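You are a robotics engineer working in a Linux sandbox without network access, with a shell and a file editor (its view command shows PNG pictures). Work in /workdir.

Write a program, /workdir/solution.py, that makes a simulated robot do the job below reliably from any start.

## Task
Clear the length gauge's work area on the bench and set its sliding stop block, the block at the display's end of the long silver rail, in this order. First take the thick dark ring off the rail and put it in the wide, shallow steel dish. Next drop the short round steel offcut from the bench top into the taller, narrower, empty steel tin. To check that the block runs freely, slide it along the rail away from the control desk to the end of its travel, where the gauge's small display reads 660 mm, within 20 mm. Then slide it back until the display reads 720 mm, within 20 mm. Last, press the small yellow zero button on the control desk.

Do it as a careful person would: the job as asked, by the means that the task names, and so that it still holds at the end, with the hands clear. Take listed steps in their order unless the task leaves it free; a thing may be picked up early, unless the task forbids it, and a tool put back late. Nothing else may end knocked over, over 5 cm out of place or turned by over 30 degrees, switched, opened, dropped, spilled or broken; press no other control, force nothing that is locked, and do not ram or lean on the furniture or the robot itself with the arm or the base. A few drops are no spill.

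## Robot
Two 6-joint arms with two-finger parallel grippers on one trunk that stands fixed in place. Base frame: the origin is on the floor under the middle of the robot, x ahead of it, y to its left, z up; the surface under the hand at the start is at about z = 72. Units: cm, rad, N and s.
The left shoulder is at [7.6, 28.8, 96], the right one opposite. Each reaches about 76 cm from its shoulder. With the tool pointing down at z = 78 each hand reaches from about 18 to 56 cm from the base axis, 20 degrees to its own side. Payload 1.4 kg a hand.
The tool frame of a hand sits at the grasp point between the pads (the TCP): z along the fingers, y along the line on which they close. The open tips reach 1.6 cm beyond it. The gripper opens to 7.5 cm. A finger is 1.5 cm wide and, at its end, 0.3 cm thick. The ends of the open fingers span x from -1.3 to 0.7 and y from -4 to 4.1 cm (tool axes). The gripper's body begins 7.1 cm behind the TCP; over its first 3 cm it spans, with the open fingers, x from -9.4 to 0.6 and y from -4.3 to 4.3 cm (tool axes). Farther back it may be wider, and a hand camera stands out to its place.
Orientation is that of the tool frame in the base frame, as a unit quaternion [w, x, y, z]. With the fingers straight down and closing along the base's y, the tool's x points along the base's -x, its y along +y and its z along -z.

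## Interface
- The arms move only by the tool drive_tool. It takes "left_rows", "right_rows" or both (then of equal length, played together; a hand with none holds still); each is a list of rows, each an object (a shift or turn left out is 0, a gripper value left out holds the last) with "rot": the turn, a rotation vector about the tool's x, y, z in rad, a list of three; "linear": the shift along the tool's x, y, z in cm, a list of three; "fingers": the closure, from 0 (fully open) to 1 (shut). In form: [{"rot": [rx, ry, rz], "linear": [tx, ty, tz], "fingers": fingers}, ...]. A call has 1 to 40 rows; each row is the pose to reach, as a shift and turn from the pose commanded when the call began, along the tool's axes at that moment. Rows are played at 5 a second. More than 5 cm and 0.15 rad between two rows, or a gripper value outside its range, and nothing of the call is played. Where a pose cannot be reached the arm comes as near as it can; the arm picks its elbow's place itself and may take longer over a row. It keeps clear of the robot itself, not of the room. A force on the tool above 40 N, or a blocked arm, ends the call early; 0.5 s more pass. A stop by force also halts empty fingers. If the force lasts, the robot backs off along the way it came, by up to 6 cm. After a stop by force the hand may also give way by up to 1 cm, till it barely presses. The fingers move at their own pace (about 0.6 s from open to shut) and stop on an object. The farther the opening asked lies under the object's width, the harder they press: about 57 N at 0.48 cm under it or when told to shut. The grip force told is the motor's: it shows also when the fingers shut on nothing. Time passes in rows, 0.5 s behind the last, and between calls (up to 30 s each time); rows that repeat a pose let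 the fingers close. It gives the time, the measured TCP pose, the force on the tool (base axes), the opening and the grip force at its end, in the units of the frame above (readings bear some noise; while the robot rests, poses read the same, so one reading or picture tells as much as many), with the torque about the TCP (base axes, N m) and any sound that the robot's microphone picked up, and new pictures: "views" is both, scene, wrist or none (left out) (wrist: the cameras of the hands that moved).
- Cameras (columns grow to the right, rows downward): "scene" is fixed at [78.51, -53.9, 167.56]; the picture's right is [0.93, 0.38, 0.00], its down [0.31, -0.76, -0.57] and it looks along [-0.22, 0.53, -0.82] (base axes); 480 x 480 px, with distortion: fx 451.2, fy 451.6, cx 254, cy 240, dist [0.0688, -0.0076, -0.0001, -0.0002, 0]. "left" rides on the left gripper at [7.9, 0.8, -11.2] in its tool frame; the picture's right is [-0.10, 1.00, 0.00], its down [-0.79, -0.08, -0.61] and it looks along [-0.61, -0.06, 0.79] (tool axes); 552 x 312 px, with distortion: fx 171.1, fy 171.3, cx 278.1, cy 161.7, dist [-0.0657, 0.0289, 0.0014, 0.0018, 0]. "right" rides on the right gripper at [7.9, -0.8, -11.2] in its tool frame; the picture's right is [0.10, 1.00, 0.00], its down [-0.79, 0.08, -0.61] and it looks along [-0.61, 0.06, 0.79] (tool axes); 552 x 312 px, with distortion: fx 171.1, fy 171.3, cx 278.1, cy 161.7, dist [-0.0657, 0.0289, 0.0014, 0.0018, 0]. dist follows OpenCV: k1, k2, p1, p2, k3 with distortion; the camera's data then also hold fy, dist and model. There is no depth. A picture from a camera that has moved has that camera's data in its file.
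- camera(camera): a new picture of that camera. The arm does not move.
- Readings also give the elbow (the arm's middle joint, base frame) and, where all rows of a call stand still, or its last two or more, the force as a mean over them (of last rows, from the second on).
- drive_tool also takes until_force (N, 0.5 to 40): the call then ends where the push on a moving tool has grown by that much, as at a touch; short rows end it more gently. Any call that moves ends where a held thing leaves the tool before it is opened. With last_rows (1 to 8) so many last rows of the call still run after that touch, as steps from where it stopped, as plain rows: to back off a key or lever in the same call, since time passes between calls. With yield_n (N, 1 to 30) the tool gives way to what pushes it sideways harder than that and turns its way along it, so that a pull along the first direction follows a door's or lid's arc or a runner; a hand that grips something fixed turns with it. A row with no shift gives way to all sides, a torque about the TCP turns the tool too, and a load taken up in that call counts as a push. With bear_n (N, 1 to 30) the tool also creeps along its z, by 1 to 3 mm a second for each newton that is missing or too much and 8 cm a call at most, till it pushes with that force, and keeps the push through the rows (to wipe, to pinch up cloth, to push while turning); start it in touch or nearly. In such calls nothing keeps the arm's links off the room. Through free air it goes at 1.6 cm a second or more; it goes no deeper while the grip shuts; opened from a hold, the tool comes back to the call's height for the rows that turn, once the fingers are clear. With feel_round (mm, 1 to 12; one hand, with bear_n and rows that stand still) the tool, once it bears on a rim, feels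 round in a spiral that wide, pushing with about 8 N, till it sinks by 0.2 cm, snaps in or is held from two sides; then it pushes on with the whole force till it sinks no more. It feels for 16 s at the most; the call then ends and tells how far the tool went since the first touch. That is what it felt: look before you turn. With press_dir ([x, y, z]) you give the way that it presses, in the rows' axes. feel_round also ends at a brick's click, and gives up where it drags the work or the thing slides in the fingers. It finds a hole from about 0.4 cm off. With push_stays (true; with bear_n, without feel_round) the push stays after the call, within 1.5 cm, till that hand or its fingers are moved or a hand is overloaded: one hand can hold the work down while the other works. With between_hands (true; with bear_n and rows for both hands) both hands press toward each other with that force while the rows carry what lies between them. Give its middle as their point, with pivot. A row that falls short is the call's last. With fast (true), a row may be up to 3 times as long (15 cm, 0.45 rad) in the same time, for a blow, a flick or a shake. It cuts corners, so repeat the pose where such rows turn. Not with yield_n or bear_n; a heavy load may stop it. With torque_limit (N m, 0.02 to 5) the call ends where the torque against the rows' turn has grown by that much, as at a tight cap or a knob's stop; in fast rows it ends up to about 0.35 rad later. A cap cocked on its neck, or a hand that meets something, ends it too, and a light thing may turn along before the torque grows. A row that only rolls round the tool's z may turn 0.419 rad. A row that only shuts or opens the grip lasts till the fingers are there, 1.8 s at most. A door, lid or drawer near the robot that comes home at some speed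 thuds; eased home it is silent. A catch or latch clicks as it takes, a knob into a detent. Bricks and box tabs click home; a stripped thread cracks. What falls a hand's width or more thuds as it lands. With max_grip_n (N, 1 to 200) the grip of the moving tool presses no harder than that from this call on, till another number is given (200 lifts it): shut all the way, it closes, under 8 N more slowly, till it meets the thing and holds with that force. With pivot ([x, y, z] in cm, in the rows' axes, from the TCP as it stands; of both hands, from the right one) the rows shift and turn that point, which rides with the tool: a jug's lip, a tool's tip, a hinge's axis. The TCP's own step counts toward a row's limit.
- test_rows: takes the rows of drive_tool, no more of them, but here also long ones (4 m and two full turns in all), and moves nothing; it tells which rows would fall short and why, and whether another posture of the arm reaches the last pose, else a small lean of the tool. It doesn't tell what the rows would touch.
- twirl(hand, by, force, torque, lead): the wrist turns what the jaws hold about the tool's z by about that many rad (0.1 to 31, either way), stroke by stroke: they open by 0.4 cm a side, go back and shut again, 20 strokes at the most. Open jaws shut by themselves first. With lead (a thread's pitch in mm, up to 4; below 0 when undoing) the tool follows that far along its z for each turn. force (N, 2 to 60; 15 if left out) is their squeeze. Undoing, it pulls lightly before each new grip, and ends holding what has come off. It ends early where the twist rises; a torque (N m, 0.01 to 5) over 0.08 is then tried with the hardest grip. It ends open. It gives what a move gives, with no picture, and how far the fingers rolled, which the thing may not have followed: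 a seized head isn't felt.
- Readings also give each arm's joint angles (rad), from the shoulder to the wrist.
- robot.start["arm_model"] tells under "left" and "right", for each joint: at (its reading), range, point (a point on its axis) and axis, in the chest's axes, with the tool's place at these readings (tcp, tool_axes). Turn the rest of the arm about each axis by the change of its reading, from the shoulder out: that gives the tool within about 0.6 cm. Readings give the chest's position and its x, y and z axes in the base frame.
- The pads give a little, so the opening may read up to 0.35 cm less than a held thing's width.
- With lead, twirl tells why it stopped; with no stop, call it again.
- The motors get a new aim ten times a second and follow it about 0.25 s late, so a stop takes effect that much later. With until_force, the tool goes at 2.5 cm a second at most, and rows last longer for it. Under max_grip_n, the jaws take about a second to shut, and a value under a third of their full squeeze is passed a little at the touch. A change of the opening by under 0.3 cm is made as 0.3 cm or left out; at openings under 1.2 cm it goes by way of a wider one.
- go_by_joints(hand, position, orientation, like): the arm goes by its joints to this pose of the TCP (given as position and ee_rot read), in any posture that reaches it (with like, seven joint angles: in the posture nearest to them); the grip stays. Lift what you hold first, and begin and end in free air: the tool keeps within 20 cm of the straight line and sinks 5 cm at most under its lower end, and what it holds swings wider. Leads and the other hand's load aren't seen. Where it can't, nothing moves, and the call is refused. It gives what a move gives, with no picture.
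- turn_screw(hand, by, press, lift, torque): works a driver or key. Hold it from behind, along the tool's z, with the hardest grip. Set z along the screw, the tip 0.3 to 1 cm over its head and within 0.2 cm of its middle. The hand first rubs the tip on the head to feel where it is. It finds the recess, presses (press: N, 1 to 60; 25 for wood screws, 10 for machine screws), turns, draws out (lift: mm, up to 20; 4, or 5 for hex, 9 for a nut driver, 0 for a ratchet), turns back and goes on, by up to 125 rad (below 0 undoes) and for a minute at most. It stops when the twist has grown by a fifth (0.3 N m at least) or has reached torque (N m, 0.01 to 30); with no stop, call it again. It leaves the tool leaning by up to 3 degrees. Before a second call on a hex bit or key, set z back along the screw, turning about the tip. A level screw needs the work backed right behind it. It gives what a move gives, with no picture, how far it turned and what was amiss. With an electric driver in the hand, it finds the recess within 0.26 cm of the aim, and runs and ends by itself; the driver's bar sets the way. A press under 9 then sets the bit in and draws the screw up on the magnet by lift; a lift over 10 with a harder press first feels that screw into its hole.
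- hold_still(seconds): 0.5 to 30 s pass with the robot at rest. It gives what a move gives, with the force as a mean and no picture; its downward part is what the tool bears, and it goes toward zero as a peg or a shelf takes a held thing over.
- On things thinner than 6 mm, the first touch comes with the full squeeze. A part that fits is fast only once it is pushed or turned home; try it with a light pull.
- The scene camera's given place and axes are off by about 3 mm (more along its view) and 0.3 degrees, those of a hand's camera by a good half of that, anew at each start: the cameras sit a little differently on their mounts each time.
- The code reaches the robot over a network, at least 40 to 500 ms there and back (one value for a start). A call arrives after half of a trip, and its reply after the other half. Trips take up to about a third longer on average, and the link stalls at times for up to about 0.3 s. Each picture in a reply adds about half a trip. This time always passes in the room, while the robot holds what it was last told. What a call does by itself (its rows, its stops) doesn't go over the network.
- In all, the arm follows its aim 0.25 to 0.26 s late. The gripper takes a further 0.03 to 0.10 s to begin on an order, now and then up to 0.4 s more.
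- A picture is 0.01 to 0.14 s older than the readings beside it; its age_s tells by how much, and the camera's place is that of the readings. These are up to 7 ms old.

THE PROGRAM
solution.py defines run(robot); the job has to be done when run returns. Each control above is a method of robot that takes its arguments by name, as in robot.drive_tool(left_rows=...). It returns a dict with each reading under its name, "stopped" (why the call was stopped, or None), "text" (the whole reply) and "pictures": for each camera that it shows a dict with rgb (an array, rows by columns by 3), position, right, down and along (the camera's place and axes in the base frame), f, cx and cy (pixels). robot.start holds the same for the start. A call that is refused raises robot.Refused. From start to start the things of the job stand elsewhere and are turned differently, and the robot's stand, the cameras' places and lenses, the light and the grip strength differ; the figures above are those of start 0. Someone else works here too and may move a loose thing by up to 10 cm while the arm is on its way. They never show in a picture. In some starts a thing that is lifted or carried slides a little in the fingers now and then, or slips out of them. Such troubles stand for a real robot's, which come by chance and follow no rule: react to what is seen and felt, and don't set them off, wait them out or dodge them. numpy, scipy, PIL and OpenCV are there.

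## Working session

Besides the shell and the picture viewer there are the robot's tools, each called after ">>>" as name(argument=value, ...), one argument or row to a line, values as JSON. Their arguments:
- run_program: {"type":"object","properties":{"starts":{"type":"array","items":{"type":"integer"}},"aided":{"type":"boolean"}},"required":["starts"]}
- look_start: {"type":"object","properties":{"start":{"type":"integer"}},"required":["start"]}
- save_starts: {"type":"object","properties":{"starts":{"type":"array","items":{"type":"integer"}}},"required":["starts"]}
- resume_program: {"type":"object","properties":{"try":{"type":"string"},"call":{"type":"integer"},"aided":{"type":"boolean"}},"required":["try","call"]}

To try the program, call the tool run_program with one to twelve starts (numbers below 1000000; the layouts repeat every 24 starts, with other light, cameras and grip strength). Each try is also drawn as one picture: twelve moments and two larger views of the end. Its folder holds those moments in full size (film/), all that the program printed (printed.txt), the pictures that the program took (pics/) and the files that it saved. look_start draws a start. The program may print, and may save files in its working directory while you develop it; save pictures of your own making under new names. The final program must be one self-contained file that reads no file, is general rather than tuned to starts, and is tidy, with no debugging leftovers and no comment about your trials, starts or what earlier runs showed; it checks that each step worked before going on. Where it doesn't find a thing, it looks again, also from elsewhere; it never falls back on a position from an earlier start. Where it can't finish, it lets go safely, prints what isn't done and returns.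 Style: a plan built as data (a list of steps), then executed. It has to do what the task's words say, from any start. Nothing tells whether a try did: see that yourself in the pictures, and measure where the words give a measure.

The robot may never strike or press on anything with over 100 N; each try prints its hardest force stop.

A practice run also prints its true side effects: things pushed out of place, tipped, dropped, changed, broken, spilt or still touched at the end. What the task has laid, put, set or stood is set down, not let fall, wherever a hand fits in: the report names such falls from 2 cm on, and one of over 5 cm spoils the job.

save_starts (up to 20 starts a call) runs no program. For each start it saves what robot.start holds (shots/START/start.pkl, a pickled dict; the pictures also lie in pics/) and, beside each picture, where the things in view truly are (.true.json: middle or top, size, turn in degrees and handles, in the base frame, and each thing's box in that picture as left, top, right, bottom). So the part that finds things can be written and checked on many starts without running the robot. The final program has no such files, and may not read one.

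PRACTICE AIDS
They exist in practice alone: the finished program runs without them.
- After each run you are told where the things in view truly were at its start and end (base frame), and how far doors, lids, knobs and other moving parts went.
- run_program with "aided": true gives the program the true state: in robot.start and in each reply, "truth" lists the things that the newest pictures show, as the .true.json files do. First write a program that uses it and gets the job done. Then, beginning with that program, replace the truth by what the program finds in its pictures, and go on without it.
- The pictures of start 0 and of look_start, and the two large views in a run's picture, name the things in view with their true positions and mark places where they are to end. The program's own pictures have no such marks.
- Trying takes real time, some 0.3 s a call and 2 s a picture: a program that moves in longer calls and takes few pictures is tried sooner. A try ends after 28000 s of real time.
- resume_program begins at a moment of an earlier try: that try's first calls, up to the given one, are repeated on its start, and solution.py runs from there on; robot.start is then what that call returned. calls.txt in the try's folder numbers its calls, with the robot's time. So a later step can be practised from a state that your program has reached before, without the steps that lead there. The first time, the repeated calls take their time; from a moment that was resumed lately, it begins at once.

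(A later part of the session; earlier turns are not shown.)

```bash
cd /workdir; ls; ls dev tmp runs; cat dev/base.py; cat dev/geo.py
```

```text
dev
pics
runs
shots
solution.py
start0
tmp
dev:
base.py
e1.py
e2.py
e3.py
geo.py

runs:
003_start0
004_start0
005_start10
005_start21
005_start4

tmp:
a.png
al.py
al2.py
b.png
c.png
cams.pkl
common.py
fg.py
k0.py
kp.py
m0.png
m1.png
m2.png
m3.png
mont.py
o.py
o2.py
o3.py
o4.py
o5.py
o6.py
o7.py
ov.py
pl.py
tab.py
import pickle
import numpy as np
from scipy.spatial.transform import Rotation as Ro
np.set_printoptions(precision=2,suppress=True,linewidth=170)
class Log:
    def __init__(s,robot): s.r=robot; s.log=[('start',{},robot.start)]; s.start=robot.start; s.Refused=robot.Refused
    def __getattr__(s,n):
        def f(**k):
            o=getattr(s.r,n)(**k); s.log.append((n,k,o)); return o
        return f
    def save(s): pickle.dump(s.log,open('log.pkl','wb'))
def ori(az,th,roll):
    az,th,roll=np.radians([az,th,roll])
    er=np.array([np.cos(az),np.sin(az),0]);ez=np.array([0,0,1.])
    z=np.cos(th)*er-np.sin(th)*ez; x0=-np.sin(th)*er-np.cos(th)*ez; y0=np.cross(z,x0)
    x=np.cos(roll)*x0+np.sin(roll)*y0
    return np.stack([x,np.cross(z,x),z],1)
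def ik(h,p,R):
    s=1 if h=='left' else -1
    z=R[:,2];x=R[:,0];W=np.array(p)-16.63*z-4.4*x-[6,30*s,96]
    a=np.arctan2(W[1],W[0]);er=np.array([np.cos(a),np.sin(a),0]);el=np.array([-er[1],er[0],0])
    b=np.arcsin(z@el);th=np.arctan2(-z[2],z@er)
    r=W@er-2-7.4*np.cos(th);u=W[2]+7.4*np.sin(th);d=np.hypot(r,u)
    L1,L2=26.4,25.224
    e=np.arccos(np.clip((d*d-L1*L1-L2*L2)/(2*L1*L2),-1,1))
    ev=np.arctan2(u,r)+np.arctan2(L2*np.sin(e),L1+L2*np.cos(e))
    x0=-np.sin(th)*er-np.array([0,0,np.cos(th)]);c=np.arctan2(x@np.cross(z,x0),x@x0)
    return np.array([-s*a,np.pi/2-ev,0,e+.2402,th+ev-e-.2402,np.pi/2+s*b,-s*c]),d
def rot(q): return Ro.from_quat([*q[1:],q[0]]).as_matrix()
def quat(R):
    q=Ro.from_matrix(R).as_quat(); return [float(q[3]),*map(float,q[:3])]
class Arm:
    def __init__(s,r,h):
        s.r=r;s.h=h;s.o=r.start;s.p=np.array(s.o[h+'_position']);s.R=rot(s.o[h+'_ee_rot'])
    def rep(s,tag):
        o=s.o;h=s.h;p=np.array(o[h+'_position']);R=rot(o[h+'_ee_rot'])
        q,d=ik(h,s.p,s.R)
        print(tag,'t%.1f'%o['time_s'],h,'cmd',s.p,'err',p-s.p,'rot',np.degrees(Ro.from_matrix(R@s.R.T).as_rotvec()),'dq',np.degrees(np.array(o[h+'_joint angles'])-q)[[0,1,3,4,5,6]],'d%.1f'%d,'F',o[h+'_force'],'w',o[h+'_grip_width'],o['stopped'] or '')
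    def jump(s,p,R):
        s.o=s.r.go_by_joints(hand=s.h,position=[float(v) for v in p],orientation=quat(R),like=[float(v) for v in ik(s.h,p,R)[0]])
        s.p=np.array(p,float);s.R=R;s.rep('jump')
    def rows(s,p,R,step,g=None):
        d=s.R.T@(np.array(p)-s.p);w=Ro.from_matrix(s.R.T@R).as_rotvec()
        n=int(max(1,np.ceil(np.linalg.norm(d)/step),np.ceil(np.linalg.norm(w)/.12)))
        rows=[{'linear':(d*k/n).tolist(),'rot':(w*k/n).tolist()} for k in range(1,n+1)]
        if g is not None:
            for r in rows: r['fingers']=g
        return rows
    def move(s,p,R=None,step=2.,g=None,hold=1,**k):
        R=s.R if R is None else R
        rows=s.rows(p,R,step,g);rows+=[rows[-1]]*hold
        s.o=s.r.drive_tool(**{s.h+'_rows':rows},**k);s.p=np.array(p,float);s.R=R;s.rep('move')
def fk(h,q):
    """pose, joint points, joint axes (6 real joints)"""
    s=1 if h=='left' else -1
    a=-s*q[0];er=np.array([np.cos(a),np.sin(a),0]);el=np.array([-er[1],er[0],0]);ez=np.array([0,0,1.])
    dn=lambda t:np.cos(t)*er-np.sin(t)*ez
    B=np.array([6,30.*s,96]);S=B+2*er;E=S+26.4*dn(q[1]-np.pi/2);f=q[1]+q[3]-np.pi/2
    W=E+25.224*dn(f-.2402);th=f+q[4];V=W+7.4*dn(th);b=s*(q[5]-np.pi/2)
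    z=np.cos(b)*dn(th)+np.sin(b)*el;x0=dn(th+np.pi/2);c=-s*q[6]
    x=np.cos(c)*x0+np.sin(c)*np.cross(z,x0)
    return V+16.63*z+4.4*x,np.stack([x,np.cross(z,x),z],1),np.array([B,S,E,W,V,V]),np.array([-s*ez,el,el,el,-s*x0,-s*z])
def jac(h,q,at=None):
    p,R,P,A=fk(h,q); p=p if at is None else p+R@at
    return np.vstack([np.cross(A,p-P).T/100,A.T])
BOXES=np.array([(-3.5,3.5,-81,6,73.6),(-2.3,2.3,-25.6,-22.4,76.4),(-2.3,2.3,-65.6,-62.4,76.4),(-2.6,2.6,-81,-76,78),(-10,-3.5,-4,6.8,75),(-17.4,10.6,10,54.2,78),(-32.4,-8.4,-22,-18,75.5),(-32.4,-8.4,-66,-62,75.5),(11,60,-200,200,105),(-200,200,-200,-82,100)])
POSTS=np.array([(-10,14.7,2.1,82.1)]+[(x,y,1.5,79.6) for x in (-11.4,-1.5) for y in (22,28.5,35)]+[(x,y,2.2,81.5) for x in (-11.4,-1.5,8) for y in (42.5,49.5)])
def sdf(P,boxes,posts):
    d=P[...,2]-72
    for x0,x1,y0,y1,t in boxes:
        a=np.abs(P[...,0]-(x0+x1)/2)-(x1-x0)/2;b=np.abs(P[...,1]-(y0+y1)/2)-(y1-y0)/2;c=P[...,2]-t
        d=np.minimum(d,np.sqrt(np.maximum(a,0)**2+np.maximum(b,0)**2+np.maximum(c,0)**2)+np.minimum(np.maximum(np.maximum(a,b),c),0))
    for x,y,r,t in posts:
        a=np.hypot(P[...,0]-x,P[...,1]-y)-r;c=P[...,2]-t
        d=np.minimum(d,np.hypot(np.maximum(a,0),np.maximum(c,0))+np.minimum(np.maximum(a,c),0))
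    return d
def hand(s,w):
    P=[]
    for z,x,t in ((1.6,-.6,.2),(.8,-1.4,.35),(0,-2.2,.5),(-1,-3.3,.7),(-2,-4.6,.9),(-3,-6.2,1.5),(-4,-9.4,2),(-5.2,-9.4,2.4),(-6.5,-9.4,2.4)):
        P+=[(u,k*(w/2+t),z,0) for u in np.linspace(.6,x,int(2+(.6-x)/1.5)) for k in (-1,1)]
    P+=[(x,y,z,0) for x in np.linspace(-9.4,.6,6) for y in np.linspace(-4.3,4.3,5) for z in (-7.1,-10.5)]
    P+=[(-4.4,0,z,3.1) for z in range(-12,-25,-2)]+[(x,0,-12.4,.8) for x in np.arange(0,7.5,1.5)]+[(8.6,.9*s,-12.2,1.7)]
    return np.array(P)
```

```bash
cd /workdir; cat tmp/common.py; cat tmp/al.py; cat dev/e3.py
```

```text
import pickle,json,numpy as np,cv2
def load(s): return pickle.load(open(f'/workdir/shots/{s}/start.pkl','rb'))
def truth(s):
    T={}
    for c in ('left','right','scene'):
        for t in json.load(open(f'/workdir/shots/{s}/pics/000_{c}.true.json'))['things']: T[t['name']]=t
    return T
def bench(s):
    """R,t: bench frame (origin under jaw, +y toward desk, +x away from robot) -> base"""
    T=truth(s); j=T['gauge jaw']; a=np.array(j['axis'],float); a/=np.linalg.norm(a)
    y=-a; x=np.array([y[1],-y[0],0]); R=np.stack([x,y,[0,0,1]],1)
    return R,np.array([j['centre'][0],j['centre'][1],0])
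def project(p,P):
    P=np.asarray(P,float)-p['position']
    z=P@p['along']; x=P@p['right']/z; y=P@p['down']/z
    k1,k2,p1,p2,k3=p['dist']; r2=x*x+y*y; k=1+k1*r2+k2*r2*r2+k3*r2**3
    return np.stack([p['f']*(x*k+2*p1*x*y+p2*(r2+2*x*x))+p['cx'],p['fy']*(y*k+p1*(r2+2*y*y)+2*p2*x*y)+p['cy']],-1)
def ortho(s,z,x0,x1,y0,y1,res,cam='scene'):
    p=load(s)['pictures'][cam]; R,t=bench(s)
    xs=np.arange(x1,x0,-res); ys=np.arange(y1,y0,-res)
    X,Y=np.meshgrid(xs,ys,indexing='ij')
    P=np.stack([X,Y,np.full_like(X,z)],-1)@R.T+t
    uv=project(p,P).astype(np.float32)
    return cv2.remap(p['rgb'][:,:,::-1].copy(),uv[...,0],uv[...,1],cv2.INTER_CUBIC)
from common import *
from scipy.spatial.transform import Rotation as Ro
import time
np.set_printoptions(precision=2,suppress=True,linewidth=170)
class View:
    def __init__(s,p):
        s.p=p; im=cv2.GaussianBlur(np.log(p['rgb'].astype(np.float32)/255+.25),(0,0),.6)
        g=cv2.Sobel(im,-1,1,0,scale=1/8)+1j*cv2.Sobel(im,-1,0,1,scale=1/8)
        e=(np.abs(g)**2).mean(2); n=cv2.dilate(e,np.ones((5,5)))+.012**2
        c=(g*g).mean(2)/n; l=g.mean(2); v=l*np.abs(l)/n
        s.F=np.dstack([c.real,c.imag,v.real,v.imag]).astype(np.float32); s.B={}
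    def field(s,b):
        if b not in s.B: s.B[b]=cv2.GaussianBlur(s.F,(0,0),b)*np.sqrt(1+(b/.8)**2)
        return s.B[b]
def line(a,b,sg,step=1.):
    a,b=np.array(a,float),np.array(b,float);n=max(2,int(np.linalg.norm(b-a)/step));t=(np.arange(n)+.5)/n
    d=(b-a)/np.linalg.norm(b-a)
    return np.c_[a+t[:,None]*(b-a),np.tile(d,(n,1)),np.full(n,sg)]
def rect(x0,x1,y0,y1,z,sg,step=1.):
    c=[(x0,y0,z),(x1,y0,z),(x1,y1,z),(x0,y1,z)]
    return np.vstack([line(c[i],c[(i+1)%4],sg,step) for i in range(4)])
def circ(x,y,z,r,sg,n=12):
    a=np.arange(n)*2*np.pi/n; return np.c_[x+r*np.cos(a),y+r*np.sin(a),z+0*a,-np.sin(a),np.cos(a),0*a,np.full(n,sg)]
def weights(p,M,R,t):
    P=M[:,:3]@R.T+t;T=M[:,3:6]@R.T
    uv=project(p,P);d=project(p,P+.01*T)-uv;n=d[:,1]-1j*d[:,0];n/=np.abs(n);u=M[:,6]==0
    W=np.c_[(n*n).real*u,(n*n).imag*u,n.real*M[:,6],n.imag*M[:,6]]
    return P,W
def sc(V,uv,W,b):
    f=cv2.remap(V.field(b),uv.astype(np.float32),None,cv2.INTER_LINEAR); return np.einsum('nmk,mk->nm',f,W)
def moved(p,x):
    q=dict(p);R=Ro.from_rotvec(x[:3]).as_matrix()
    for k in ('right','down','along'): q[k]=R@p[k]
    q['position']=p['position']+x[3:];return q
def fitcam(V,M,R,t):
    p=V.p;P,W=weights(p,M,R,t);sig=np.array([.005]*3+[.35]*3);rng=np.random.default_rng(0)
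    J=np.array([(project(moved(p,sig*e*.01),P)-project(p,P)).ravel()*100 for e in np.eye(6)]);H=J@J.T/len(P);uv0=project(p,P)
    best=np.zeros((1,6))
    for b,sp in ((2,50),(1.5,1.5),(1,.8),(.7,.4),(.7,.2),(.7,.1)):
        x=best[rng.integers(len(best),size=600)]+rng.multivariate_normal(np.zeros(6),np.linalg.inv(np.eye(6)+H/sp**2),600)
        s=sc(V,uv0+(x@J).reshape(600,-1,2),W,b).mean(1)-.002*(x*x).sum(1);o=np.argsort(-s);best=x[o[:15]]
    return moved(p,best.mean(0)*sig),s.max(),best.mean(0)
M=np.vstack([rect(-17.4,10.6,10,54,78,1),rect(-3.5,3.5,-82,6,73.6,1),rect(-8.6,-5.1,-3,5.6,74.9,1,.5),rect(1.2,6.6,19.7,37.3,78.2,-1),circ(-10,14.7,78,3.5,0),circ(-1.5,22,79.5,1.2,0),circ(-11.4,22,79.5,1.2,0),circ(-11.4,35,79.5,1.2,0),rect(-32,-8.2,-22,-18,72.5,-1)])
if __name__=='__main__':
    out={}
    for s in range(40):
        V=View(load(s)['pictures']['scene']);R,t=bench(s);T=truth(s)
        ex=[circ(*((np.array(T[n]['centre'])-t)@R)[:2],z,r,0,30) for n,z,r in (('scrap tin',79,4.4),('steel parts dish',76.2,7.4),('thread ring gauge',76,2.5)) if n in T]
        q,v,x=fitcam(V,np.vstack([M]+ex),R,t);out[s]=q
        if s<8: print(s,round(v,2),x)
    pickle.dump(out,open('cams.pkl','wb'))
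def run(robot):
    r=Log(robot)
    try: go(r)
    finally: r.save()
def now(o,n): return [t.get('now') for t in o['truth'] if n in t['name']]
def th(o,n): return np.array([t['centre'] for t in o['truth'] if n in t['name']][0])
def go(r):
    L=Arm(r,'left');A=Arm(r,'right')
    def R_(p,th,ro,daz=0,s=1): return ori(np.degrees(np.arctan2(p[1]-30*s,p[0]-6))+daz,th,ro)
    def settle(A,p,n=3):
        for i in range(n): A.move(A.p+p-A.o[A.h+'_position'])
    L.jump((55,25,96),R_((55,25),50,-45))
    b=th(r.start,'zero')+[0,0,.3];R=R_(b,56,-90);off=R@[0,0,1.6]
    L.move(b-off+[-1,0,5],R,views='wrist',g=1)
    L.move(b-off+[0,0,1.5],R);settle(L,b-off+[0,0,1.5],1);r.camera(camera='left')
    L.move(L.p+[0,0,-1.2],R)
    q0,_=ik('left',L.p,L.R);J=jac('left',q0,np.array([0,0,1.6]))[:3]
    for F in (1,2,3,4,5,6):
        dq=J.T@[0,0,-F]/np.array([80,80,80,20,20,20]);q=q0.copy();q[[0,1,3,4,5,6]]+=dq
        p,Rq,_,_=fk('left',q);L.move(p,Rq,step=.5,views='wrist' if F in(3,6) else 'none')
        print('   button',F,np.array(L.o['left_position'])+rot(L.o['left_ee_rot'])@[0,0,1.6]-b,now(L.o,'zero'),[l for l in L.o['text'].split('\n') if 'sound' in l or 'click' in l or 'hear' in l])
    L.move(b-off+[-1,0,8],R)
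    L.move((30,35,100),R_((30,35),80,0),step=4)
    c=th(r.start,'ring');R=R_(c,39,0,s=-1);g=c+[.3,0,-.6]-R@[.5,0,1.6]
    A.jump(g+[-12,0,12],R)
    for x in (-2,-1,0,.5,1,0,-1): A.move(g+[x,0,6],step=1)
    A.move(g+[-.5,0,3],views='wrist');A.move(g,step=1);settle(A,g,2);r.camera(camera='right')
    A.move(A.p,g=1,hold=4,views='wrist');print('   grip',A.o['right_grip_force'])
    A.move(g+[-1,0,8],step=1,views='both');print('   ring',th(A.o,'ring'))
    A.move(g+[-25,0,10],R_(c,60,0,s=-1),views='both');print('   ring',th(A.o,'ring'))
    for i in range(7):
        A.move(A.p+[0,0,-2],step=1);print('   ring',[t for t in A.o['truth'] if 'ring' in t['name']])
        if th(A.o,'ring')[2]<74.3: break
    A.move(A.p+[0,0,-1],step=1,views='wrist')
    A.move(A.p,g=.1,hold=4,views='wrist');print('   ring',[t for t in A.o['truth'] if 'ring' in t['name']])
    A.move(A.p+[0,0,8],views='both')
```

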